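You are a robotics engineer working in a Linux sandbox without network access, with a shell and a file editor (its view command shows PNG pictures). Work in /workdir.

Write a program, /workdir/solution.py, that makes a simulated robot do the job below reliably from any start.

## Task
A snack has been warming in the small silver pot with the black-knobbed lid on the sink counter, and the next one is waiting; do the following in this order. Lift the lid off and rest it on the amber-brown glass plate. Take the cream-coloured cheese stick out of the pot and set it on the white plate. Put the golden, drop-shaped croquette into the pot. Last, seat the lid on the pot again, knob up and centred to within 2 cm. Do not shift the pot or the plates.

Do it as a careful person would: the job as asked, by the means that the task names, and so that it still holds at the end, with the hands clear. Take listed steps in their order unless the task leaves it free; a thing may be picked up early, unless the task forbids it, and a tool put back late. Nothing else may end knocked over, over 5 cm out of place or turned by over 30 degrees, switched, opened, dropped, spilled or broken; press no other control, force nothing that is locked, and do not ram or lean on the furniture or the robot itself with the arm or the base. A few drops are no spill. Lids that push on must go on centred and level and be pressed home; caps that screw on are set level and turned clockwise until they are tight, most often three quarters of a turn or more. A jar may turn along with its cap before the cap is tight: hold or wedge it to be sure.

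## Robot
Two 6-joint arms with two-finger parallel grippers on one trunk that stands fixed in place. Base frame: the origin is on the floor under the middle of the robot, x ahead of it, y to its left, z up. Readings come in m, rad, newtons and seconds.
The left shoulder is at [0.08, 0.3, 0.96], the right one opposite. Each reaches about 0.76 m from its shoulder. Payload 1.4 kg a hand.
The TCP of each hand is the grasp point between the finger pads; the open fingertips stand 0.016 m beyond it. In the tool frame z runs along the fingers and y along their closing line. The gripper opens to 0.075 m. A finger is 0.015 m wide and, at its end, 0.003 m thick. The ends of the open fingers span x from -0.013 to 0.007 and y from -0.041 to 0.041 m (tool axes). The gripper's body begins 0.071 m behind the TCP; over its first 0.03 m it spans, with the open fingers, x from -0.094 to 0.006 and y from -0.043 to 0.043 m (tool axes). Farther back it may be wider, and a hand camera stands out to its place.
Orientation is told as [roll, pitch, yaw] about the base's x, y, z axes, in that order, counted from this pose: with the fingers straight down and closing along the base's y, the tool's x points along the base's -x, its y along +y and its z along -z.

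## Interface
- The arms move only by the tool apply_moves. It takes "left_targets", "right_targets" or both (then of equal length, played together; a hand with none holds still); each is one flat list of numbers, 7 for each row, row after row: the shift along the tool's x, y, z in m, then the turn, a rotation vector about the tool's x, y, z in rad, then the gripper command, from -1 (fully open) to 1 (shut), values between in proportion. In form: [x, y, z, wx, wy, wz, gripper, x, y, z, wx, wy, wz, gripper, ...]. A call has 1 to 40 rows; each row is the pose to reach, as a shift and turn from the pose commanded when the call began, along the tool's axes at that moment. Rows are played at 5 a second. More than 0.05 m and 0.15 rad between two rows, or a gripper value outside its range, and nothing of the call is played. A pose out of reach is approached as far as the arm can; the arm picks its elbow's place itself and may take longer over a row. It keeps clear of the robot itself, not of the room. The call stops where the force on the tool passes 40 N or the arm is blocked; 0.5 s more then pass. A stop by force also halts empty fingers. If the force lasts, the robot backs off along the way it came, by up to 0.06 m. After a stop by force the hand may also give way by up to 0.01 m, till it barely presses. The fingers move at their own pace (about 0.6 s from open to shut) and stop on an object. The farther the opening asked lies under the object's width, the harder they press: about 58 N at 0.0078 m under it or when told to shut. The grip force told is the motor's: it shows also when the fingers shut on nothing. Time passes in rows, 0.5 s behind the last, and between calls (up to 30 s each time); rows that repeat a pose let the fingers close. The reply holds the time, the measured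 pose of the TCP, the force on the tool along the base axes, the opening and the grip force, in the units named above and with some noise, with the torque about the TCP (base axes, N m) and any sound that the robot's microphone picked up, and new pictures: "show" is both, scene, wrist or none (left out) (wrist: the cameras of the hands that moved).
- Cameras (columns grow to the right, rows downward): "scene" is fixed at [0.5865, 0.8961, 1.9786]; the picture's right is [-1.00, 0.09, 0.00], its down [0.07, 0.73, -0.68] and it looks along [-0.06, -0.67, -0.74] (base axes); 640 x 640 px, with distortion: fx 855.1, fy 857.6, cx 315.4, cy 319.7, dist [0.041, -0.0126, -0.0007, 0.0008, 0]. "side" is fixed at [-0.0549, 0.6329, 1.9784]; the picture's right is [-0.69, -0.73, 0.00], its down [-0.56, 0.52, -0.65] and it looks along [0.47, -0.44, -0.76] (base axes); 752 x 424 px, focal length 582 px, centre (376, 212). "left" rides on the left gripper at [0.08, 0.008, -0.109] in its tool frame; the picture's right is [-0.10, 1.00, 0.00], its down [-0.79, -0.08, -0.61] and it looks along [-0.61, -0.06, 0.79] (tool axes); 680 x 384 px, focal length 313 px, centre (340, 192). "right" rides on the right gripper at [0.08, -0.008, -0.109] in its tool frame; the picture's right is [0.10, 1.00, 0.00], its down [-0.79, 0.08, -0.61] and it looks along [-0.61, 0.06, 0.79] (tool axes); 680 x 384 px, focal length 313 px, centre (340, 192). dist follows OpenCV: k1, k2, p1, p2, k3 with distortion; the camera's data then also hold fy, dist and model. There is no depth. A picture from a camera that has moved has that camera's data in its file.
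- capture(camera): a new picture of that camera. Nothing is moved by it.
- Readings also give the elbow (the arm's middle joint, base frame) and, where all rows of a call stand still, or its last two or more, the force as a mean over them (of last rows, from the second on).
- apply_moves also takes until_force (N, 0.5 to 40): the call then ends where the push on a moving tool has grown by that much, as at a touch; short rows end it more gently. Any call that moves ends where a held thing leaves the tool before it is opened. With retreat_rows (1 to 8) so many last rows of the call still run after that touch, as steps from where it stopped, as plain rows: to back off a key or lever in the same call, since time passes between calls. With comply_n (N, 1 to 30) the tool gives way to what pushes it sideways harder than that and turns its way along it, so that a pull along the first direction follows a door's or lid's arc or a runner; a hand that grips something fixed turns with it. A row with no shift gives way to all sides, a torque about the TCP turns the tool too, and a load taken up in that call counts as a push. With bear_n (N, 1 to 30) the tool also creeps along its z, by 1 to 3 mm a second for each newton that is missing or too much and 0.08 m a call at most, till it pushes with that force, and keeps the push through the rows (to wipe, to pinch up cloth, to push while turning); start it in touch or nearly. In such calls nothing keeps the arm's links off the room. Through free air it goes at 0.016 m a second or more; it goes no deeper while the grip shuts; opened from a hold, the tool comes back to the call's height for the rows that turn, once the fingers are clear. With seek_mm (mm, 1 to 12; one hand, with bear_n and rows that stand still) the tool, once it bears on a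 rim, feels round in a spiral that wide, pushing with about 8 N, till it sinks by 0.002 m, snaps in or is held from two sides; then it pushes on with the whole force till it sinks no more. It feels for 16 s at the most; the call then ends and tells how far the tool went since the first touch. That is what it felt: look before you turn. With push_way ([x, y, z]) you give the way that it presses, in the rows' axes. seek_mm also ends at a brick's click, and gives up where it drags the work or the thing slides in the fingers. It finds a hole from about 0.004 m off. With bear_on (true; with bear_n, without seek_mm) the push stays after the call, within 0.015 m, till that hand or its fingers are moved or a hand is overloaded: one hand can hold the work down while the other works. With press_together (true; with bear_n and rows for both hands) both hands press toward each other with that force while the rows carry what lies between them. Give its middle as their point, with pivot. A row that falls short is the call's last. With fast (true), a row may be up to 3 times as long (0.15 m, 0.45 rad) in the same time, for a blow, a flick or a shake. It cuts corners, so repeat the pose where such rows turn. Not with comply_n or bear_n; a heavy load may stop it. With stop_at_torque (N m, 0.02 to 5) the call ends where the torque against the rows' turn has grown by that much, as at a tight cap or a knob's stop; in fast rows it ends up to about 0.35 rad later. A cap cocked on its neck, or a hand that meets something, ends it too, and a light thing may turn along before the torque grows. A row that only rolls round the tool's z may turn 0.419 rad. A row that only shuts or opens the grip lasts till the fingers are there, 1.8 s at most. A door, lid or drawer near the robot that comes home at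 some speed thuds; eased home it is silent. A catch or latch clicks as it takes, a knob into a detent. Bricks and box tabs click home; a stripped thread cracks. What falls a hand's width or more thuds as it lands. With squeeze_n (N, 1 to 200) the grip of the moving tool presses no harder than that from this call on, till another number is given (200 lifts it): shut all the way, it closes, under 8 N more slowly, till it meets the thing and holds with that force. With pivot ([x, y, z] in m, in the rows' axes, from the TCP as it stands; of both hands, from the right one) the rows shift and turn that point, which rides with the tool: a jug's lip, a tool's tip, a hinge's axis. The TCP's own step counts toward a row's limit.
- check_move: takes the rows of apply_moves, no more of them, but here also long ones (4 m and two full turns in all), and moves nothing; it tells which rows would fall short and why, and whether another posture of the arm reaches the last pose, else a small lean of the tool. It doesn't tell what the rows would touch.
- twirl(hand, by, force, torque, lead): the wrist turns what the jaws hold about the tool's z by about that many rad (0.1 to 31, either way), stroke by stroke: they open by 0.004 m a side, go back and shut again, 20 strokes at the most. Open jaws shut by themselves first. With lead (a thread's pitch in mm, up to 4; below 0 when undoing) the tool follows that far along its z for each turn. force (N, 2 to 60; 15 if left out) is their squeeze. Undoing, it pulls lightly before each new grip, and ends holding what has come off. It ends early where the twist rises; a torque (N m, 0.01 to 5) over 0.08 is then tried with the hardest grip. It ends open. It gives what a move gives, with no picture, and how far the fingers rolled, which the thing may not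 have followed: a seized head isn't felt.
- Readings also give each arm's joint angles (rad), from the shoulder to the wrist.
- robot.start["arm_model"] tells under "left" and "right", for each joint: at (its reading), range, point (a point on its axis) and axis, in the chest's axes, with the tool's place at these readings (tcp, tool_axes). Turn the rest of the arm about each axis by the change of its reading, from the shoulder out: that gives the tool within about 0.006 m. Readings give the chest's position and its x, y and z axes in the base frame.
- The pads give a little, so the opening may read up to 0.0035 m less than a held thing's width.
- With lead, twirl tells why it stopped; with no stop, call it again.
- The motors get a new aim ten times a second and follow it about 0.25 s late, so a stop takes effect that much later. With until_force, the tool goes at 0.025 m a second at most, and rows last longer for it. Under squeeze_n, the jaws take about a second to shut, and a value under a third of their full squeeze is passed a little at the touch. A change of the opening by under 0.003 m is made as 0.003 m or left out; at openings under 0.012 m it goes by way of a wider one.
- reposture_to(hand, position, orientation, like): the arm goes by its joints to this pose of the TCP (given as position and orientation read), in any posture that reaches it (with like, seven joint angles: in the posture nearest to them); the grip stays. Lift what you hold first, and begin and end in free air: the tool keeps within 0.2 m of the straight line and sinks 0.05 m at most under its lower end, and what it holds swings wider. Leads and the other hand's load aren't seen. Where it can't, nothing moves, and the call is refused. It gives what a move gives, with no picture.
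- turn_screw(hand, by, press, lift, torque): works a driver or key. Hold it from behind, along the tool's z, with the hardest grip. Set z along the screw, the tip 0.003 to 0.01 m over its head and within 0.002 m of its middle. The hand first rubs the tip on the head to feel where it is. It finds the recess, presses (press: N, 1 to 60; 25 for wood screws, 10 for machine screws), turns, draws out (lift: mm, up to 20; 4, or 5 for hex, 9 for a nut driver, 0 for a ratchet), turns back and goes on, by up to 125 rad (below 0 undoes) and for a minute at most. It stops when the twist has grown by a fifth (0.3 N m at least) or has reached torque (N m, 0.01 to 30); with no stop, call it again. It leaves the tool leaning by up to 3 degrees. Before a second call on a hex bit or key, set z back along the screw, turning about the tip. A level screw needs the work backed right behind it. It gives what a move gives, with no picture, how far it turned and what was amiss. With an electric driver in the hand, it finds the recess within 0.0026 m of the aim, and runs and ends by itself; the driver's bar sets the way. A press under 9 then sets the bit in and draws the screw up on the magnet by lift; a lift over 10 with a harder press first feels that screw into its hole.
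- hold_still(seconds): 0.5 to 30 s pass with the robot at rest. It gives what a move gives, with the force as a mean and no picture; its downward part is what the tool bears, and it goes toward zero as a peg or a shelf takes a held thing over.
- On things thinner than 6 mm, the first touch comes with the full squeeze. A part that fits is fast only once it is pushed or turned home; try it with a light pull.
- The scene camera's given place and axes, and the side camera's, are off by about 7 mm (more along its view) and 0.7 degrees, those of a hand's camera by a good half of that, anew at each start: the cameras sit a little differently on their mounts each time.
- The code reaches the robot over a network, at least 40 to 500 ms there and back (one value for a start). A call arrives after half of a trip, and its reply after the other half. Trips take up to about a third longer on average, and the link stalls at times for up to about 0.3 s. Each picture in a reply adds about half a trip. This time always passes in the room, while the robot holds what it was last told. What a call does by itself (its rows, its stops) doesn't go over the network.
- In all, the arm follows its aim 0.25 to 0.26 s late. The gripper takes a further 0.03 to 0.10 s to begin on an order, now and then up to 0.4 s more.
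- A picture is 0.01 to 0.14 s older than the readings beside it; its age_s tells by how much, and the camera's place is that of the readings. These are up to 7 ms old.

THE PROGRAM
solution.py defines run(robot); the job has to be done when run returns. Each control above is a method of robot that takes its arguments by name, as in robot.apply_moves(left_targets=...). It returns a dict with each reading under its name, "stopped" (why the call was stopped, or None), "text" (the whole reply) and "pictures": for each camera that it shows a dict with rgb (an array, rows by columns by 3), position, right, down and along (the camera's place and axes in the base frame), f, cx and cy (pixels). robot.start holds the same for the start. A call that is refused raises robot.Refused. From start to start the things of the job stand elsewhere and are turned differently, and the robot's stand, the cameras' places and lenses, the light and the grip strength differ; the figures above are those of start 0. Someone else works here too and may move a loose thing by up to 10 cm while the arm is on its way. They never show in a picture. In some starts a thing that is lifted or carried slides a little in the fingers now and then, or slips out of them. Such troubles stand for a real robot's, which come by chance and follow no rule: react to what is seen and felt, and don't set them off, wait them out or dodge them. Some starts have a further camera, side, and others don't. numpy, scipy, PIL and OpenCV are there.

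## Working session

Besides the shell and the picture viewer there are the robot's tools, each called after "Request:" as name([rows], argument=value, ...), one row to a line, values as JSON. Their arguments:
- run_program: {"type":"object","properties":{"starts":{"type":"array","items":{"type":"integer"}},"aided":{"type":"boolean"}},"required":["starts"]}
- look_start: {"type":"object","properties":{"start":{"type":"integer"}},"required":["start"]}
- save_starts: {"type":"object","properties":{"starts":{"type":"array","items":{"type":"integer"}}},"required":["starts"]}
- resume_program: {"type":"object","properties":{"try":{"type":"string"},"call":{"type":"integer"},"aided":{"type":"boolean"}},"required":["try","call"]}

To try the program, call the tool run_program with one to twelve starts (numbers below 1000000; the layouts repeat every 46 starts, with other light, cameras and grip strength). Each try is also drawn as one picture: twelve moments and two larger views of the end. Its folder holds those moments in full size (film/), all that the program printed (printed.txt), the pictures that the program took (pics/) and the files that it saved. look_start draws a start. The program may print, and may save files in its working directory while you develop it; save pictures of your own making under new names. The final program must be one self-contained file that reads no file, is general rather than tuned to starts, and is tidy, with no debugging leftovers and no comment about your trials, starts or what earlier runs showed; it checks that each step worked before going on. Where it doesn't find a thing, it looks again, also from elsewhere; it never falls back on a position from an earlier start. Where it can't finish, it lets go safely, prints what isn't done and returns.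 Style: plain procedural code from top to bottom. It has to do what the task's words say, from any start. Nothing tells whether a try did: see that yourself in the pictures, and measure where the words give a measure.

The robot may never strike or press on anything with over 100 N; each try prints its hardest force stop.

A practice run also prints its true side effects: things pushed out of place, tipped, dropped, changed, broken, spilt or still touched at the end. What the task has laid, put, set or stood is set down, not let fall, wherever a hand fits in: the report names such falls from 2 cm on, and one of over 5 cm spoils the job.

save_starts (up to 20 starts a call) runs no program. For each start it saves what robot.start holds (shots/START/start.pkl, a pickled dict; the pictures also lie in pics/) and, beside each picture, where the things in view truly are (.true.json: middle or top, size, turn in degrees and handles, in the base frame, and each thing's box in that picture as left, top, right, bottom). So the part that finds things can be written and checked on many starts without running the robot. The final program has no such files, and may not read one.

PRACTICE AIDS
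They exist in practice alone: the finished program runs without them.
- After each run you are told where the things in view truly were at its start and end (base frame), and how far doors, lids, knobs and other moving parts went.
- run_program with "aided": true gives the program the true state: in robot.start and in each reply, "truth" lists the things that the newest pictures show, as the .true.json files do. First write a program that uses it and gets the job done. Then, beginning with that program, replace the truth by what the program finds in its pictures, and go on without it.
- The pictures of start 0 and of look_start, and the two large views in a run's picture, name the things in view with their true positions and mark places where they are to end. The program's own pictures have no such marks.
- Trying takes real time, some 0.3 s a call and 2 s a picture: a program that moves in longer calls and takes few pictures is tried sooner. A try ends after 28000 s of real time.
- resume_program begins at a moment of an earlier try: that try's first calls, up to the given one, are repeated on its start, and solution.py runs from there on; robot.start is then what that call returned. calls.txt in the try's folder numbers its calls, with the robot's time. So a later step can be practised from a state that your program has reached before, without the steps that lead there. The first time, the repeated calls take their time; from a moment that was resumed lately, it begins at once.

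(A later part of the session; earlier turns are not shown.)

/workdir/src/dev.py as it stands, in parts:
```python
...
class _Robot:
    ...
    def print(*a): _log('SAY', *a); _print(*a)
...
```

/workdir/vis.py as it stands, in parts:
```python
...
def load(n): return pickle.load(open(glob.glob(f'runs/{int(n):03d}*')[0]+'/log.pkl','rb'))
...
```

Request:
run_program(starts=[0,5,14,31,33,15,17,19,23,27,16,30], aided=true)

```text
start 0: the program ran to its end; ended at 300 s after 170 calls; force stops 0; side effects: none; picture: runs/016_start0/film.png
truly, at the start (base frame, m): small pot lid middle [0.616, 0.016, 1.022], turned -86.0 degrees; side plate middle [0.622, -0.31, 0.932], turned 95.0 degrees; curd cheese stick middle [0.615, 0.04, 0.961], turned -86.0 degrees; side plate middle [0.76, 0.251, 0.934], turned 116.0 degrees; chicken croquette middle [0.515, 0.351, 0.948], turned 154.0 degrees; small pot middle [0.616, 0.019, 0.958], turned 4.0 degrees; steel beaker middle [0.668, -0.153, 0.604], turned -86.0 degrees
truly, at the end (base frame, m): small pot lid middle [0.619, 0.022, 1.013], turned -67.0 degrees; side plate middle [0.622, -0.309, 0.932], turned 95.0 degrees; curd cheese stick middle [0.733, 0.247, 0.964], turned -95.0 degrees; side plate middle [0.76, 0.251, 0.934], turned 116.0 degrees; small pot middle [0.621, 0.022, 0.958], turned 6.0 degrees
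The lid does not rest properly at the pot yet.
The lid does not rest properly at the pot yet.
Done.

start 5: the program ran to its end; ended at 275 s after 141 calls; force stops 0; side effects: none; picture: runs/016_start5/film.png
truly, at the start (base frame, m): small pot lid middle [0.634, -0.004, 1.022], turned -94.0 degrees; side plate middle [0.604, -0.198, 0.932], turned -107.0 degrees; curd cheese stick middle [0.636, 0.02, 0.961], turned -94.0 degrees; side plate middle [0.755, 0.264, 0.934], turned -54.0 degrees; chicken croquette middle [0.569, 0.176, 0.948], turned -35.0 degrees; small pot middle [0.634, 0.0, 0.958], turned -4.0 degrees; steel beaker middle [0.662, -0.178, 0.604], turned -94.0 degrees; drinking glass middle [0.821, -0.337, 0.97], turned -94.0 degrees; enamel pot middle [0.662, -0.183, 0.56], turned -89.0 degrees; drinking glass middle [0.829, -0.222, 0.97], turned -94.0 degrees; glass tray middle [0.845, -0.281, 0.93], turned -94.0 degrees
truly, at the end (base frame, m): small pot lid middle [0.625, -0.003, 1.013], turned -104.0 degrees; side plate middle [0.604, -0.197, 0.932], turned -108.0 degrees; curd cheese stick middle [0.766, 0.264, 0.943], turned -89.0 degrees; side plate middle [0.756, 0.264, 0.934], turned -54.0 degrees; chicken croquette middle [0.647, -0.013, 0.952], turned -49.0 degrees; small pot middle [0.626, -0.003, 0.958], turned -5.0 degrees
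Done.

start 14: the program ran to its end; ended at 232 s after 129 calls; force stops 0; side effects: none; picture: runs/016_start14/film.png
truly, at the start (base frame, m): small pot lid middle [0.602, -0.238, 1.022], turned -90.0 degrees; side plate middle [0.587, -0.559, 0.932], turned -76.0 degrees; curd cheese stick middle [0.602, -0.214, 0.961], turned -90.0 degrees; side plate middle [0.773, -0.001, 0.934], turned -126.0 degrees; chicken croquette middle [0.518, -0.092, 0.948], turned -99.0 degrees; small pot middle [0.602, -0.235, 0.958], turned 0.0 degrees; steel beaker middle [0.642, -0.41, 0.604], turned -90.0 degrees; flat lid middle [0.711, -0.189, 0.652], turned -90.0 degrees; enamel pot middle [0.642, -0.415, 0.56], turned -85.0 degrees; drinking glass middle [0.812, -0.441, 0.97], turned -90.0 degrees
truly, at the end (base frame, m): small pot lid middle [0.601, -0.234, 1.013], turned -83.0 degrees; side plate middle [0.587, -0.559, 0.932], turned -76.0 degrees; curd cheese stick middle [0.781, 0.002, 0.943], turned -68.0 degrees; side plate middle [0.772, -0.002, 0.934], turned -126.0 degrees; small pot middle [0.602, -0.234, 0.958], turned 0.0 degrees
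Done.

start 31: the program ran to its end; ended at 341 s after 152 calls; force stops 0; side effects: none; picture: runs/016_start31/film.png
truly, at the start (base frame, m): small pot lid middle [0.692, -0.106, 1.022], turned -88.0 degrees; side plate middle [0.662, -0.285, 0.932], turned 178.0 degrees; curd cheese stick middle [0.691, -0.082, 0.961], turned -88.0 degrees; side plate middle [0.819, 0.213, 0.934], turned -37.0 degrees; chicken croquette middle [0.605, 0.009, 0.948], turned -35.0 degrees; small pot middle [0.691, -0.103, 0.958], turned 2.0 degrees
truly, at the end (base frame, m): small pot lid middle [0.686, -0.109, 1.013], turned -82.0 degrees; side plate middle [0.662, -0.285, 0.932], turned 178.0 degrees; curd cheese stick middle [0.78, 0.246, 0.953], turned -138.0 degrees; side plate middle [0.809, 0.217, 0.934], turned -34.0 degrees; small pot middle [0.688, -0.108, 0.958], turned 3.0 degrees
The cheese stick does not rest properly at the white plate yet.
Done.

start 33: the program ran to its end; ended at 244 s after 140 calls; force stops 0; side effects: none; picture: runs/016_start33/film.png
truly, at the start (base frame, m): small pot lid middle [0.646, -0.095, 1.022], turned -85.0 degrees; side plate middle [0.635, -0.346, 0.932], turned -67.0 degrees; curd cheese stick middle [0.643, -0.071, 0.961], turned -85.0 degrees; side plate middle [0.668, 0.266, 0.934], turned 94.0 degrees; chicken croquette middle [0.54, 0.211, 0.948], turned -161.0 degrees; small pot middle [0.645, -0.091, 0.958], turned 5.0 degrees; steel beaker middle [0.701, -0.262, 0.604], turned -85.0 degrees
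truly, at the end (base frame, m): small pot lid middle [0.64, -0.089, 1.013], turned -77.0 degrees; side plate middle [0.639, -0.349, 0.932], turned -64.0 degrees; curd cheese stick middle [0.666, 0.268, 0.964], turned -53.0 degrees; side plate middle [0.668, 0.266, 0.934], turned 94.0 degrees; small pot middle [0.642, -0.087, 0.958], turned 4.0 degrees
The croquette does not rest properly at the pot yet.
Done.

start 15: the program ran to its end; ended at 293 s after 187 calls; force stops 0; side effects: none; picture: runs/016_start15/film.png
truly, at the start (base frame, m): small pot lid middle [0.602, -0.094, 1.022], turned -88.0 degrees; side plate middle [0.583, -0.278, 0.932], turned -92.0 degrees; curd cheese stick middle [0.601, -0.071, 0.961], turned -88.0 degrees; side plate middle [0.748, 0.2, 0.934], turned 162.0 degrees; chicken croquette middle [0.523, 0.031, 0.948], turned 154.0 degrees; small pot middle [0.602, -0.091, 0.958], turned 2.0 degrees; steel beaker middle [0.648, -0.264, 0.604], turned -88.0 degrees; enamel pot middle [0.648, -0.269, 0.56], turned -83.0 degrees; drinking glass middle [0.819, -0.29, 0.97], turned -88.0 degrees; glass tray middle [0.841, -0.347, 0.93], turned -88.0 degrees; drinking glass middle [0.824, -0.406, 0.97], turned -88.0 degrees
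truly, at the end (base frame, m): small pot lid middle [0.603, -0.093, 1.013], turned -79.0 degrees; side plate middle [0.583, -0.278, 0.932], turned -92.0 degrees; curd cheese stick middle [0.732, 0.217, 0.964], turned -99.0 degrees; side plate middle [0.748, 0.2, 0.934], turned 162.0 degrees; chicken croquette middle [0.634, -0.08, 0.952], turned 147.0 degrees; small pot middle [0.605, -0.091, 0.958], turned 2.0 degrees
Setback: stopped in row 5 (left hand): the held thing left the tool; the commanded pose is now the measured one.
The lid does not rest properly at the pot yet.
Done.

start 17: the program ran to its end; ended at 278 s after 154 calls; force stops 0; side effects: none; picture: runs/016_start17/film.png
truly, at the start (base frame, m): small pot lid middle [0.575, -0.12, 1.022], turned -96.0 degrees; side plate middle [0.524, -0.364, 0.932], turned 86.0 degrees; curd cheese stick middle [0.577, -0.097, 0.961], turned -96.0 degrees; side plate middle [0.703, 0.125, 0.934], turned 129.0 degrees; chicken croquette middle [0.518, 0.014, 0.948], turned -98.0 degrees; small pot middle [0.575, -0.117, 0.958], turned -6.0 degrees; steel beaker middle [0.598, -0.295, 0.604], turned -96.0 degrees; enamel pot middle [0.597, -0.3, 0.56], turned -91.0 degrees
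truly, at the end (base frame, m): small pot lid middle [0.575, -0.117, 1.013], turned -92.0 degrees; side plate middle [0.525, -0.364, 0.932], turned 86.0 degrees; curd cheese stick middle [0.696, 0.124, 0.964], turned -105.0 degrees; side plate middle [0.703, 0.125, 0.934], turned 129.0 degrees; chicken croquette middle [0.594, -0.111, 0.952], turned -100.0 degrees; small pot middle [0.577, -0.117, 0.958], turned -4.0 degrees
Setback: stopped in row 7 (right hand): the held thing left the tool; the commanded pose is now the measured one.
Done.

start 19: the program ran to its end; ended at 237 s after 126 calls; force stops 0; side effects: coxinha on the floor; picture: runs/016_start19/film.png
truly, at the start (base frame, m): small pot lid middle [0.581, -0.082, 1.022], turned -97.0 degrees; side plate middle [0.503, -0.292, 0.932], turned 83.0 degrees; curd cheese stick middle [0.584, -0.058, 0.961], turned -97.0 degrees; side plate middle [0.745, 0.215, 0.934], turned -148.0 degrees; chicken croquette middle [0.532, 0.172, 0.948], turned 54.0 degrees; small pot middle [0.582, -0.078, 0.958], turned -7.0 degrees; steel beaker middle [0.601, -0.257, 0.604], turned -97.0 degrees; enamel pot middle [0.601, -0.262, 0.56], turned -92.0 degrees
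truly, at the end (base frame, m): small pot lid middle [0.5, -0.292, 0.955], turned -111.0 degrees; side plate middle [0.503, -0.292, 0.932], turned 83.0 degrees; curd cheese stick middle [0.717, 0.22, 0.964], turned -98.0 degrees; side plate middle [0.745, 0.215, 0.934], turned -148.0 degrees; chicken croquette middle [0.333, 0.113, 0.016], turned -29.0 degrees; small pot middle [0.582, -0.078, 0.958], turned -7.0 degrees
Setback: stopped in row 10 (right hand): the held thing left the tool; the commanded pose is now the measured one.
Setback: the croquette is not where it was expected.
Setback: the left hand finds no place to look from.
Setback: the left hand finds no place to look from.
Setback: the left hand finds no place to look from.
Setback: the left hand finds no place to look from.
Setback: the left hand finds no place to look from.
Setback: the left hand finds no place to look from.
Not done: the croquette to the pot.
Not done: the lid to the pot.

start 23: the program ran to its end; ended at 287 s after 159 calls; force stops 0; side effects: none; picture: runs/016_start23/film.png
truly, at the start (base frame, m): small pot lid middle [0.614, 0.067, 1.022], turned -91.0 degrees; side plate middle [0.59, -0.222, 0.932], turned -175.0 degrees; curd cheese stick middle [0.614, 0.091, 0.961], turned -91.0 degrees; side plate middle [0.762, 0.35, 0.934], turned 22.0 degrees; chicken croquette middle [0.543, 0.361, 0.948], turned -77.0 degrees; small pot middle [0.614, 0.071, 0.958], turned -1.0 degrees; drinking glass middle [0.817, -0.257, 0.97], turned -91.0 degrees; steel beaker middle [0.65, -0.105, 0.604], turned -91.0 degrees; flat lid middle [0.725, 0.113, 0.652], turned -91.0 degrees
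truly, at the end (base frame, m): small pot lid middle [0.611, 0.072, 1.013], turned -89.0 degrees; side plate middle [0.59, -0.222, 0.932], turned -175.0 degrees; curd cheese stick middle [0.735, 0.354, 0.964], turned -85.0 degrees; side plate middle [0.762, 0.35, 0.934], turned 22.0 degrees; chicken croquette middle [0.642, 0.06, 0.952], turned -114.0 degrees; small pot middle [0.613, 0.072, 0.958], turned -1.0 degrees
The lid does not rest properly at the pot yet.
Done.

start 27: the program ran to its end; ended at 238 s after 127 calls; force stops 0; side effects: none; picture: runs/016_start27/film.png
truly, at the start (base frame, m): small pot lid middle [0.617, -0.087, 1.022], turned -96.0 degrees; side plate middle [0.562, -0.319, 0.932], turned 91.0 degrees; curd cheese stick middle [0.619, -0.064, 0.961], turned -96.0 degrees; side plate middle [0.73, 0.276, 0.934], turned 38.0 degrees; chicken croquette middle [0.559, 0.138, 0.948], turned -174.0 degrees; small pot middle [0.617, -0.084, 0.958], turned -6.0 degrees; steel beaker middle [0.637, -0.262, 0.604], turned -96.0 degrees
truly, at the end (base frame, m): small pot lid middle [0.614, -0.084, 1.013], turned -94.0 degrees; side plate middle [0.562, -0.319, 0.932], turned 91.0 degrees; curd cheese stick middle [0.722, 0.281, 0.964], turned -93.0 degrees; side plate middle [0.73, 0.276, 0.934], turned 38.0 degrees; small pot middle [0.616, -0.084, 0.958], turned -6.0 degrees
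Done.

start 16: the program ran to its end; ended at 278 s after 168 calls; force stops 0; side effects: none; picture: runs/016_start16/film.png
truly, at the start (base frame, m): small pot lid middle [0.49, 0.362, 1.022], turned -52.0 degrees; side plate middle [0.61, 0.176, 0.932], turned 143.0 degrees; curd cheese stick middle [0.476, 0.381, 0.961], turned -52.0 degrees; side plate middle [0.47, 0.656, 0.934], turned -34.0 degrees; chicken croquette middle [0.209, 0.583, 0.948], turned -16.0 degrees; small pot middle [0.488, 0.365, 0.958], turned 38.0 degrees; flat lid middle [0.547, 0.468, 0.652], turned -52.0 degrees; steel beaker middle [0.628, 0.252, 0.604], turned -52.0 degrees
truly, at the end (base frame, m): small pot lid middle [0.487, 0.364, 1.013], turned -35.0 degrees; side plate middle [0.61, 0.176, 0.932], turned 143.0 degrees; curd cheese stick middle [0.452, 0.64, 0.964], turned -49.0 degrees; side plate middle [0.47, 0.656, 0.934], turned -34.0 degrees; chicken croquette middle [0.483, 0.364, 0.944], turned -92.0 degrees; small pot middle [0.489, 0.364, 0.958], turned 39.0 degrees
Setback: stopped in row 14 (left hand): the held thing left the tool; the commanded pose is now the measured one.
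Setback: stopped in row 6 (left hand): the held thing left the tool; the commanded pose is now the measured one.
Done.

start 30: the program ran to its end; ended at 278 s after 152 calls; force stops 0; side effects: none; picture: runs/016_start30/film.png
truly, at the start (base frame, m): small pot lid middle [0.535, 0.275, 1.022], turned -51.0 degrees; side plate middle [0.648, 0.088, 0.932], turned 126.0 degrees; curd cheese stick middle [0.52, 0.293, 0.961], turned -51.0 degrees; side plate middle [0.505, 0.591, 0.934], turned -87.0 degrees; chicken croquette middle [0.397, 0.338, 0.948], turned 111.0 degrees; small pot middle [0.533, 0.277, 0.958], turned 39.0 degrees; flat lid middle [0.59, 0.381, 0.652], turned -51.0 degrees; big pot middle [0.59, 0.381, 0.588], turned 29.0 degrees
truly, at the end (base frame, m): small pot lid middle [0.533, 0.277, 1.013], turned -38.0 degrees; side plate middle [0.648, 0.088, 0.932], turned 126.0 degrees; curd cheese stick middle [0.504, 0.592, 0.964], turned -56.0 degrees; side plate middle [0.505, 0.591, 0.934], turned -87.0 degrees; small pot middle [0.535, 0.277, 0.958], turned 40.0 degrees
Setback: stopped in row 9 (left hand): the held thing left the tool; the commanded pose is now the measured one.
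Done.
```

```bash
cd /workdir; cat > sec.sh <<'E'
#!/bin/bash
# sec.sh RUN 'from-regex' 'to-regex' : compact log section incl. settle
awk -v a="$2" -v b="$3" '$0~a{f=1} f&&$0~b{exit} f' runs/$1/log.txt | grep -v -e '^#[0-9]* pic' -e ' scene \| side ' -e fingers -e twist -e inspect/travel | sed -e 's/\[ */[/g' -e 's/  */ /g' -e 's/place\///;s/move_thing\///;s/ lead \[0. 0. 0.\]//;s/ [0-9.]*s$//;s/ F \[[^]]*\]//' | cut -c1-160
E
chmod +x sec.sh; ./sec.sh 016_start19 'plan croquette' 'finds no place'; python - <<'E'
import pickle,glob
L=pickle.load(open('/workdir/runs/004_start0/log.pkl','rb'))
for t,r,c in L[:40]: print(t,list(r.get('pictures',{})),[x['centre'] for x in r.get('truth',[]) if x['name']=='small pot lid'])
E
```

```text
 plan croquette -> pot right cost 2.5 pitch 52 grip 0.001 handles 172
#71 t=124 l take_turn/park/travel 13 at [0.2622 0.3009 1.1018] pitch 32 miss [2.2 0.9 1.8] gap 0.0749 0.0
 find50 pic28 right pot 0.85/0.99 [0.5804 -0.083 0.9218] axis [0. -0.01 1. ] r0.05 err [-1.6 -5.2 1.3]
 find52 pic29 right pot 0.76/0.96 [0.5815 -0.085 0.9208] axis [-0.01 -0.01 1. ] r0.05 err [-0.7 -7.3 0.3]
 find56 pic32 left pot 0.69/1.00 [0.5907 -0.0585 0.9137] axis [0.01 -0.02 1. ] r0.05 err [9.2 18.9 -6.8]
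 find58 pic33 right croquette 0.78/1.00 [0.5343 0.1668 0.9421] axis [0. -0. 1.] r0.05 err [2.4 -5.2 4.1]
 plan croquette -> pot right cost 3.5 pitch 52 grip 0.001 handles 172
#81 t=138 r pick/approach/travel 6 at [0.5004 0.1367 0.9812] pitch 53 miss [-2. 1.3 8.5] gap 0.0597 0.0
 find59 pic34 right croquette 0.67/1.00 [0.5358 0.1658 0.9414] axis [0.01 -0.01 1. ] r0.03 err [4. -6.3 3.4]
#83 t=140 r pick/shift_straight 7 at [0.5307 0.1646 0.9533] pitch 53 miss [-1.3 2.5 6. ] gap 0.0597 0.1
#84 t=142 r pick/settle 3 at [0.5317 0.1632 0.9401] pitch 52 miss [-0.3 1.1 -5.2] lead [0.5 -1.1 -2.4] gap 0.0597 0.1
#85 t=143 r pick/settle 3 at [0.531 0.1633 0.9399] pitch 52 miss [-1.1 1.2 -5.4] lead [0.7 -1.6 -0.2] gap 0.0597 0.1
#86 t=144 r pick/settle 3 at [0.5327 0.1609 0.9511] pitch 52 miss [0.7 -1.2 5.8] lead [1.1 -2.1 2.1] gap 0.0597 0.1
#87 t=146 r pick/settle 3 at [0.5319 0.1608 0.9444] pitch 52 miss [-0.2 -1.3 -0.9] lead [0.8 -1.6 -0.3] gap 0.0597 0.0
#88 t=150 r pick/set_opening 10 at [0.5318 0.1608 0.9445] pitch 52 miss [-0.3 -1.3 -0.8] lead [0.8 -1.6 -0.3] gap 0.0416 5.4
 !! stopped in row 10 (right hand): the held thing left the tool; the commanded pose is now the measured one ['heard: thud', 'stopped in row 10 (right hand): th
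#89 t=153 r travel 20 at [0.5615 0.0642 1.0017] pitch 49 miss [0. 0. 0.] gap 0.0238 0.0
SAY Setback: stopped in row 10 (right hand): the held thing left the tool; the commanded pose is now the measured one.
#90 t=155 r do_step/recover/travel 8 at [0.5337 0.1575 0.9702] pitch 54 miss [2. -3.2 5.7] gap 0.0 0.1
#91 t=157 r recover/lower/shift_straight 3 at [0.5354 0.1598 0.961 ] pitch 54 miss [3.7 -0.9 7.5] gap 0.0 0.1
#92 t=158 r recover/lower/settle 3 at [0.5333 0.16 0.9416] pitch 53 miss [1.6 -0.8 -3.9] lead [-1.6 0.4 -2.6] gap 0.0 0.1
#93 t=159 r recover/lower/settle 3 at [0.531 0.162 0.9402] pitch 53 miss [-0.7 1.1 -5.3] lead [-2.2 0.7 -0.9] gap 0.0 0.0
#94 t=161 r recover/lower/settle 3 at [0.5307 0.1621 0.9401] pitch 53 miss [-1. 1.2 -5.4] lead [-1.9 0.2 1.3] gap 0.0 0.1
#95 t=162 r recover/lower/settle 3 at [0.53 0.1609 0.9435] pitch 53 miss [-1.7 0. -2. ] lead [-1.5 -0.3 3.6] gap 0.0 0.1
#96 t=163 r recover/lower/settle 3 at [0.5309 0.1613 0.949 ] pitch 53 miss [-0.8 0.4 3.5] lead [-0.7 -0.3 4.5] gap 0.0 0.0
#97 t=165 r recover/lower/settle 3 at [0.5314 0.1611 0.949 ] pitch 53 miss [-0.3 0.3 3.5] lead [-0.4 -0.5 3. ] gap 0.0 0.1
#98 t=166 r recover/lower/settle 3 at [0.5305 0.1608 0.9448] pitch 53 miss [-1.2 -0.1 -0.7] lead [-0.2 -0.7 1.5] gap 0.0 0.0
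#99 t=169 r recover/let_go/set_opening 5 at [0.5312 0.1607 0.9444] pitch 53 miss [-0.5 -0.2 -1.1] lead [-0.2 -0.7 1.5] gap 0.0101 0.0
#100 t=172 r let_go/withdraw/shift_straight 10 at [0.5038 0.1329 0.9976] pitch 53 miss [3.1 2.5 -5.6] gap 0.0101 0.1
#101 t=176 r take_turn/park/travel 20 at [0.261 -0.2975 1.0973] pitch 32 miss [0.9 2.5 -2.7] gap 0.0101 0.1
 TRUE croquette [0.333, 0.113, 0.016] tilt 119 yaw -29.0 
 find61 pic35 left croquette 0.00/0.86 [0.5627 0.2159 0.947 ] axis [0.01 -0.02 1. ] r0.05 err [229.8 102.6 941. ]
 find62 pic35 left croquette 0.00/1.00 [0.5695 0.2374 0.9438] axis [0. 0. 1.] r0.14 err [236.5 124.4 937.8]
 find63 pic35 left croquette 0.00/1.00 [0.5726 0.2401 0.9473] axis [-0.47 -0.82 -0.34] r0.14 err [234.9 118.9 927.9]
SAY Setback: the croquette is not where it was expected.
#104 t=184 l recover/let_go/set_opening 5 at [0.4441 0.1874 1.053 ] pitch 29 miss [-1.1 4.3 1.7] gap 0.0749 0.1
#105 t=187 l let_go/withdraw/shift_straight 11 at [0.4218 0.1949 1.1252] pitch 30 miss [1.7 1. 2.2] gap 0.0749 0.0
#106 t=190 l lookouts/park/travel 9 at [0.2656 0.3007 1.1033] pitch 32 miss [5.6 0.6 3.2] gap 0.0749 0.0
#109 t=197 l locate/lookouts/travel 8 at [0.3461 0.1566 1.1273] pitch 26 miss [1.8 2.2 0.7] gap 0.0749 0.0
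#111 t=200 l lookouts/park/travel 8 at [0.2615 0.3005 1.1028] pitch 32 miss [1.5 0.5 2.7] gap 0.0749 0.1
 find69 pic38 left croquette 0.11/0.36 [0.9233 0.2133 0.9764] axis [0. -0. 1.] r0.30 err [590.3 100.3 970.4]
 find70 pic38 left croquette 0.01/1.00 [0.7763 0.2382 0.9574] axis [0.81 -0.47 -0.34] r0.30 err [451.4 120.5 938. ]
#112 t=205 r locate/lookouts/travel 8 at [0.3432 -0.1559 1.1268] pitch 26 miss [0.8 -0.9 0.8] gap 0.0747 0.0
#114 t=208 r lookouts/park/travel 8 at [0.2613 -0.2987 1.1001] pitch 31 miss [1.3 1.3 0.1] gap 0.0747 0.1
 find72 pic39 right croquette 0.34/1.00 [0.9523 0.14 0.9773] axis [0. -0. 1.] r0.30 err [619.3 27. 971.3]
 find73 pic39 right croquette 0.31/1.00 [0.9408 0.1343 0.9811] axis [0.94 0. -0.34] r0.30 err [617.2 21.3 961.6]
#115 t=214 l locate/lookouts/travel 8 at [0.3532 0.4311 1.1298] pitch 26 miss [2.3 -1.2 3.3] gap 0.0749 0.1
#117 t=217 l lookouts/park/travel 8 at [0.2628 0.3008 1.1025] pitch 32 miss [2.8 0.8 2.5] gap 0.0749 0.1
 find75 pic40 left croquette 0.25/1.00 [1.0119 0.1998 0.9465] axis [0. -0. 1.] r0.30 err [678.9 86.8 940.5]
 find76 pic40 left croquette 0.37/1.00 [1.0056 0.2228 0.9494] axis [-0.47 -0.81 -0.34] r0.30 err [667.9 101.6 930. ]
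#118 t=221 r locate/lookouts/travel 8 at [0.3486 -0.4285 1.1249] pitch 26 miss [-0.5 2.5 -1.1] gap 0.0747 0.1
#120 t=224 r lookouts/park/travel 8 at [0.2602 -0.3006 1.0989] pitch 31 miss [0.2 -0.6 -1.1] gap 0.0747 0.0
 find78 pic41 right croquette 0.00/0.44 [0.8631 -0.021 0.926 ] axis [-0. -0. 1.] r0.30 err [530.1 -134. 920. ]
 find79 pic41 right croquette 0.00/0.32 [0.938 0.0181 0.9329] axis [-0.94 0. -0.34] r0.30 err [595.6 -94.9 913.5]
#121 t=228 l locate/lookouts/travel 6 at [0.3815 0.2928 1.1293] pitch 27 miss [2.1 0.1 2.7] gap 0.0749 0.0
#123 t=230 l lookouts/park/travel 6 at [0.2643 0.3004 1.1023] pitch 32 miss [4.3 0.4 2.2] gap 0.0749 0.1
 find81 pic42 left croquette 0.28/1.00 [1.0301 0.2123 0.945 ] axis [0. -0. 1.] r0.30 err [697.1 99.3 939. ]
 find82 pic42 left croquette 0.39/1.00 [1.0213 0.1928 0.949 ] axis [-0.47 0.81 -0.34] r0.30 err [683.6 87.9 929.6]
#124 t=234 r locate/lookouts/travel 6 at [0.3761 -0.2943 1.1245] pitch 26 miss [-1.2 -2.1 -1.5] gap 0.0747 0.1
#126 t=236 r lookouts/park/travel 6 at [0.2616 -0.2994 1.0988] pitch 31 miss [1.6 0.6 -1.2] gap 0.0747 0.1
 find84 pic43 right croquette 0.54/0.44 [1.0506 0.2149 0.947 ] axis [-0. 0. 1.] r0.30 err [717.6 101.9 941. ]
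 find85 pic43 right croquette 0.58/0.44 [1.0455 0.2114 0.9497] axis [0. -0.94 -0.34] r0.30 err [712.5 89.1 930.3]
start ['scene', 'right', 'left', 'side'] [[0.616, 0.016, 1.022]]
up [] [[0.616, 0.016, 1.022]]
park [] [[0.616, 0.016, 1.022]]
up [] [[0.616, 0.016, 1.022]]
park [] [[0.616, 0.016, 1.022]]
parked ['scene'] [[0.616, 0.016, 1.022]]
parked ['side'] [[0.616, 0.016, 1.022]]
view ['right'] [[0.616, 0.016, 1.022]]
view ['right'] [[0.616, 0.016, 1.022]]
view ['right'] [[0.616, 0.016, 1.022]]
view ['right'] [[0.616, 0.016, 1.022]]
view ['right'] [[0.616, 0.016, 1.022]]
view ['right'] [[0.616, 0.016, 1.022]]
near ['scene'] [[0.616, 0.016, 1.022]]
near ['side'] [[0.616, 0.016, 1.022]]
still [] [[0.616, 0.016, 1.022]]
view ['right'] [[0.616, 0.016, 1.022]]
park [] [[0.616, 0.016, 1.022]]
view ['left'] [[0.616, 0.016, 1.022]]
view ['left'] [[0.616, 0.016, 1.022]]
view ['left'] [[0.616, 0.016, 1.022]]
view ['left'] [[0.616, 0.016, 1.022]]
view ['left'] [[0.616, 0.016, 1.022]]
view ['left'] [[0.616, 0.016, 1.022]]
near ['scene'] [[0.616, 0.016, 1.022]]
near ['side'] [[0.616, 0.016, 1.022]]
```

View /workdir/runs/016_start19/film.png

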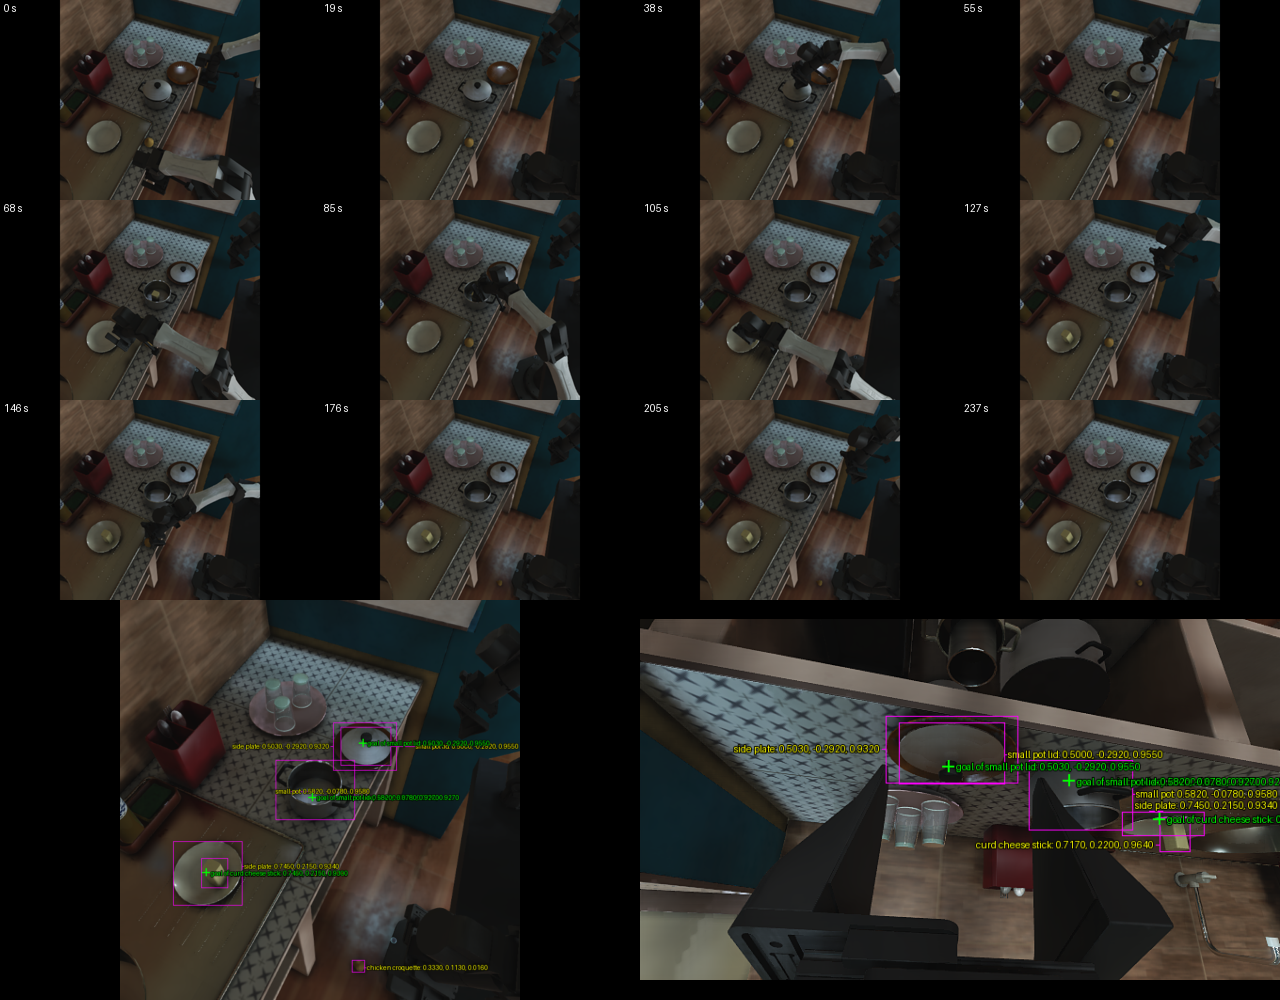

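```bash
cd /workdir && wc -l src/*.py && cat src/10_geometry.py src/20_shapes.py
```

```text
   71 src/10_geometry.py
   97 src/20_shapes.py
  254 src/30_vision.py
  133 src/40_arms.py
  260 src/50_planning.py
  227 src/60_looking.py
  254 src/70_task.py
   77 src/dev.py
 1373 total
"""Swap the snacks in the small pot.

The lid goes onto the amber plate, the cheese stick onto the white plate, the croquette into the pot and
the lid back onto the pot. All these things are round about an axis, so each is found by fitting the
outline of its profile to the edges in a picture. The fixed cameras tell roughly where a thing is; the
camera of the working hand measures it just before it is handled and checks the result afterwards.

Lengths are in metres, except in the tables of shapes, which are in millimetres.
"""
from types import SimpleNamespace as Record

import cv2
import numpy as np
from scipy.spatial.transform import Rotation, Slerp

# ---------------------------------------------------------------------------------------------- geometry

UP = np.array([0.0, 0.0, 1.0])


def length(vector):
    return np.linalg.norm(vector, axis=-1)


def unit(vector):
    return vector / np.maximum(length(vector), 1e-12)[..., None]


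def level(heading):
    """Horizontal direction(s) for heading(s) about the vertical."""
    return np.stack([np.cos(heading), np.sin(heading), np.zeros_like(heading)], -1)


def turn(rotation_vector):
    return Rotation.from_rotvec(rotation_vector).as_matrix()


def turn_vector(matrix):
    return Rotation.from_matrix(matrix).as_rotvec()


def angle_between(first, second):
    return np.arctan2(length(np.cross(first, second)), np.sum(first * second, -1))


def turn_onto(start, end):
    """The shortest rotation(s) taking one direction to another."""
    return turn(unit(np.cross(start, end)) * angle_between(start, end)[..., None])


def frame_on(axis):
    """A rotation whose z is the given axis."""
    x = unit(np.cross([0, 1, 0] if abs(axis[1]) < 0.9 else [1, 0, 0], axis))
    return np.column_stack([x, np.cross(axis, x), axis])


def combinations(*ranges):
    return [grid.ravel() for grid in np.meshgrid(*ranges, indexing="ij")]


def stances(tilt, step=360, span=360):
    """Ways to rest with this tilt, a step of heading apart over a span, all in degrees."""
    return [turn(heading * UP) @ turn([0, np.radians(tilt), 0]) for heading in np.radians(np.arange(0, span, step))]


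def revolve(profile, count=48):
    """Rings of points for a profile of (radius, height) pairs in millimetres."""
    circle = level(np.linspace(0, 2 * np.pi, count, endpoint=False))
    return np.concatenate([radius * circle + height * UP for radius, height in profile]) / 1000


# ------------------------------------------------------------------------------------------------ things

COUNTER = 0.92

# Pictures are read as (log brightness, log red/green, log green/blue), each against the picture's own grey.
CHANNELS = np.float32([(1 / 3, 1, 0), (1 / 3, -1, 1), (1 / 3, 0, -1)])
COLOURS = {
    "black": ((-9, -0.25, -0.25), (-0.45, 0.25, 0.25)),
    "silver": ((-0.9, -0.2, -0.2), (9, 0.2, 0.24)),
    "white": ((-0.25, -0.1, -0.02), (9, 0.16, 0.26)),
    "amber": ((-9, 0.16, 0.1), (0.4, 0.9, 1.0)),
    "gold": ((-0.9, 0.06, 0.42), (9, 0.45, 1.1)),
    "shaded gold": ((-9, 0.03, 0.36), (9, 0.45, 1.1)),
    "cream": ((-0.8, -0.08, 0.2), (9, 0.16, 0.55)),
    "shaded cream": ((-9, -0.1, 0.06), (9, 0.22, 0.6)),
}
# How the inside of an outline differs from the outside.
ANY_EDGE, DARKER, YELLOWER, REDDER = (0, 0, 0), (-1, 0, 0), (0.2, -0.3, 1), (0, 1, 1)

HANDLE = np.array([(70, 27, 60), (84, 27, 63), (97, 26, 65), (103, 18, 66), (104, 6, 66)]) / 1000
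HANDLE_MIDDLE, HANDLE_HALF_SIZE = np.array([(84, 0, 63), (24, 32, 8)]) / 1000


def part(cloud, samples, colour=None, contrast=ANY_EDGE, band=(-999, 999), facing=None):
    """A convex piece of a thing. Its outline counts within the band of heights, that of a face while it is on top."""
    return Record(cloud=cloud, samples=samples, colour=colour, contrast=contrast, band=np.array(band) / 1000,
                  facing=facing)


def distance_table(section):
    """Signed distance to a solid of revolution, by millimetres of height (from -150) and radius."""
    solid = np.zeros((300, 200), np.uint8)
    cv2.fillPoly(solid, [np.int32(np.round(section) + [0, 150])], 1)
    outside, inside = (cv2.distanceTransform(mask, cv2.DIST_L2, 5) for mask in (1 - solid, solid))
    return (outside - inside) / 1000


def new_thing(name, height, parts, section, slack, upright=(0,), fallen=(), snack=False, grips=None, **details):
    """Height is that of the thing's origin until it is handled; slack is how far a fit may turn it about its axes."""
    return Record(name=name, height=height, parts=parts, distances=distance_table(section), skin=revolve(section, 12),
                  slack=np.array(slack), upright=stances(*upright), fallen=[stances(*way) for way in fallen],
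                  snack=snack, grips=grips,
                  centre=None, axes=np.eye(3), lost=True, handled=False, unchecked=False, missed_at=[], **details)


def new_lid():
    dome = [(73, 2), (73, 4), (55, 10), (35, 13), (10, 16.5)]
    stem = [(7.5, 16.5), (7.5, 29)]
    knob = [(10, 29), (16, 33), (15.5, 39), (14, 41)]
    parts = [part(revolve(dome), 70, "silver"), part(revolve(knob), 30, "black", DARKER),
             part(revolve(stem), 12, None, DARKER, (0, 26))]
    return new_thing("lid", COUNTER + 0.0845, parts, [(0, -6), (64, -6), (64, 2)] + dome + stem + knob + [(0, 41)],
                     (0.1, 0.1, 0.001), fallen=[(17, 45), (35, 30)],
                     grips={0.036: 0}, width=0.032, square=False, squeeze=40, tilt_costs=[(0, 0), (4, 4), (10, 99)],
                     seatings=0)


def new_pot():
    wall = [(64, 0), (69.5, 7.5), (69.5, 70)]
    parts = [part(revolve(wall), 80, band=(-1, 69)), part(revolve([(66.5, 75)]), 70, None, DARKER)]
    return new_thing("pot", COUNTER, parts, [(0, 0)] + wall + [(70, 75), (66, 75), (65, 4), (0, 4)],
                     (0.07, 0.07, 0.001), floor=[(60, 4), (61, 67)], brim=0.075, leeway=0.032,
                     falls=[0, 0.005, 0.01, 0.015, 0.022, 0.032], heading=0.0, handle_votes=0.0)


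def new_stick():
    corners = np.column_stack(combinations(*[(-1, 1)] * 3))
    bar = np.vstack([corners * size for size in ((16, 13.5, 37.5), (13.5, 16, 37.5))]) / 1000
    parts = [part(bar, 70, "shaded cream")]
    parts += [part(bar[bar @ side == (bar @ side).max()], 28, "cream", facing=side) for side in (*np.eye(3), *-np.eye(3))]
    return new_thing("cheese stick", COUNTER + 0.0415, parts,
                     [(0, -37.5), (16, -37.5), (16, -12), (16, 12), (16, 37.5), (0, 37.5)], (0.03, 0.03, 0.25),
                     upright=(0, 22.5, 90), fallen=[(90, 15, 180)], snack=True,
                     grips={0.018: 0, 0.024: 1.5, 0.031: 7, 0: 0.5, -0.018: 1}, width=0.032, square=True, squeeze=3,
                     tilt_costs=[(0, 0), (6, 3), (12, 99), (75, 99), (84, 4), (90, 2), (96, 4), (105, 99)])


def new_croquette():
    drop = [(11, -18), (19.5, -12), (22, -4), (20.5, 6), (3, 37)]
    return new_thing("croquette", COUNTER + 0.018, [part(revolve(drop), 50, "gold", YELLOWER)],
                     [(0, -18)] + drop + [(0, 37)], (0.05, 0.05, 0.001), fallen=[(110, 30)], snack=True,
                     grips={0.001: 0, 0.004: 1.5}, width=0.044, square=False, squeeze=3, tilt_costs=[(0, 0), (20, 1), (90, 2), (180, 6)])


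def new_plate(name, radius, height, rim):
    floor = [(0, -15), (0.55 * radius, -15), (radius, 0)]
    return new_thing(name, height, [rim], floor + [(radius + 2, 0), (0.6 * radius, -22), (0, -22)], (0.07, 0.07, 0.001),
                     floor=floor, brim=0.0, leeway=0.04, falls=[0, 0.004])


def new_things():
    return Record(
        lid=new_lid(), pot=new_pot(), stick=new_stick(), croquette=new_croquette(),
        amber=new_plate("amber plate", 90, COUNTER + 0.022, part(revolve([(52, -21), (90.5, 0)]), 70, "amber", REDDER)),
        white=new_plate("white plate", 78, COUNTER + 0.025, part(revolve([(79, 0)]), 70, "white")))
```

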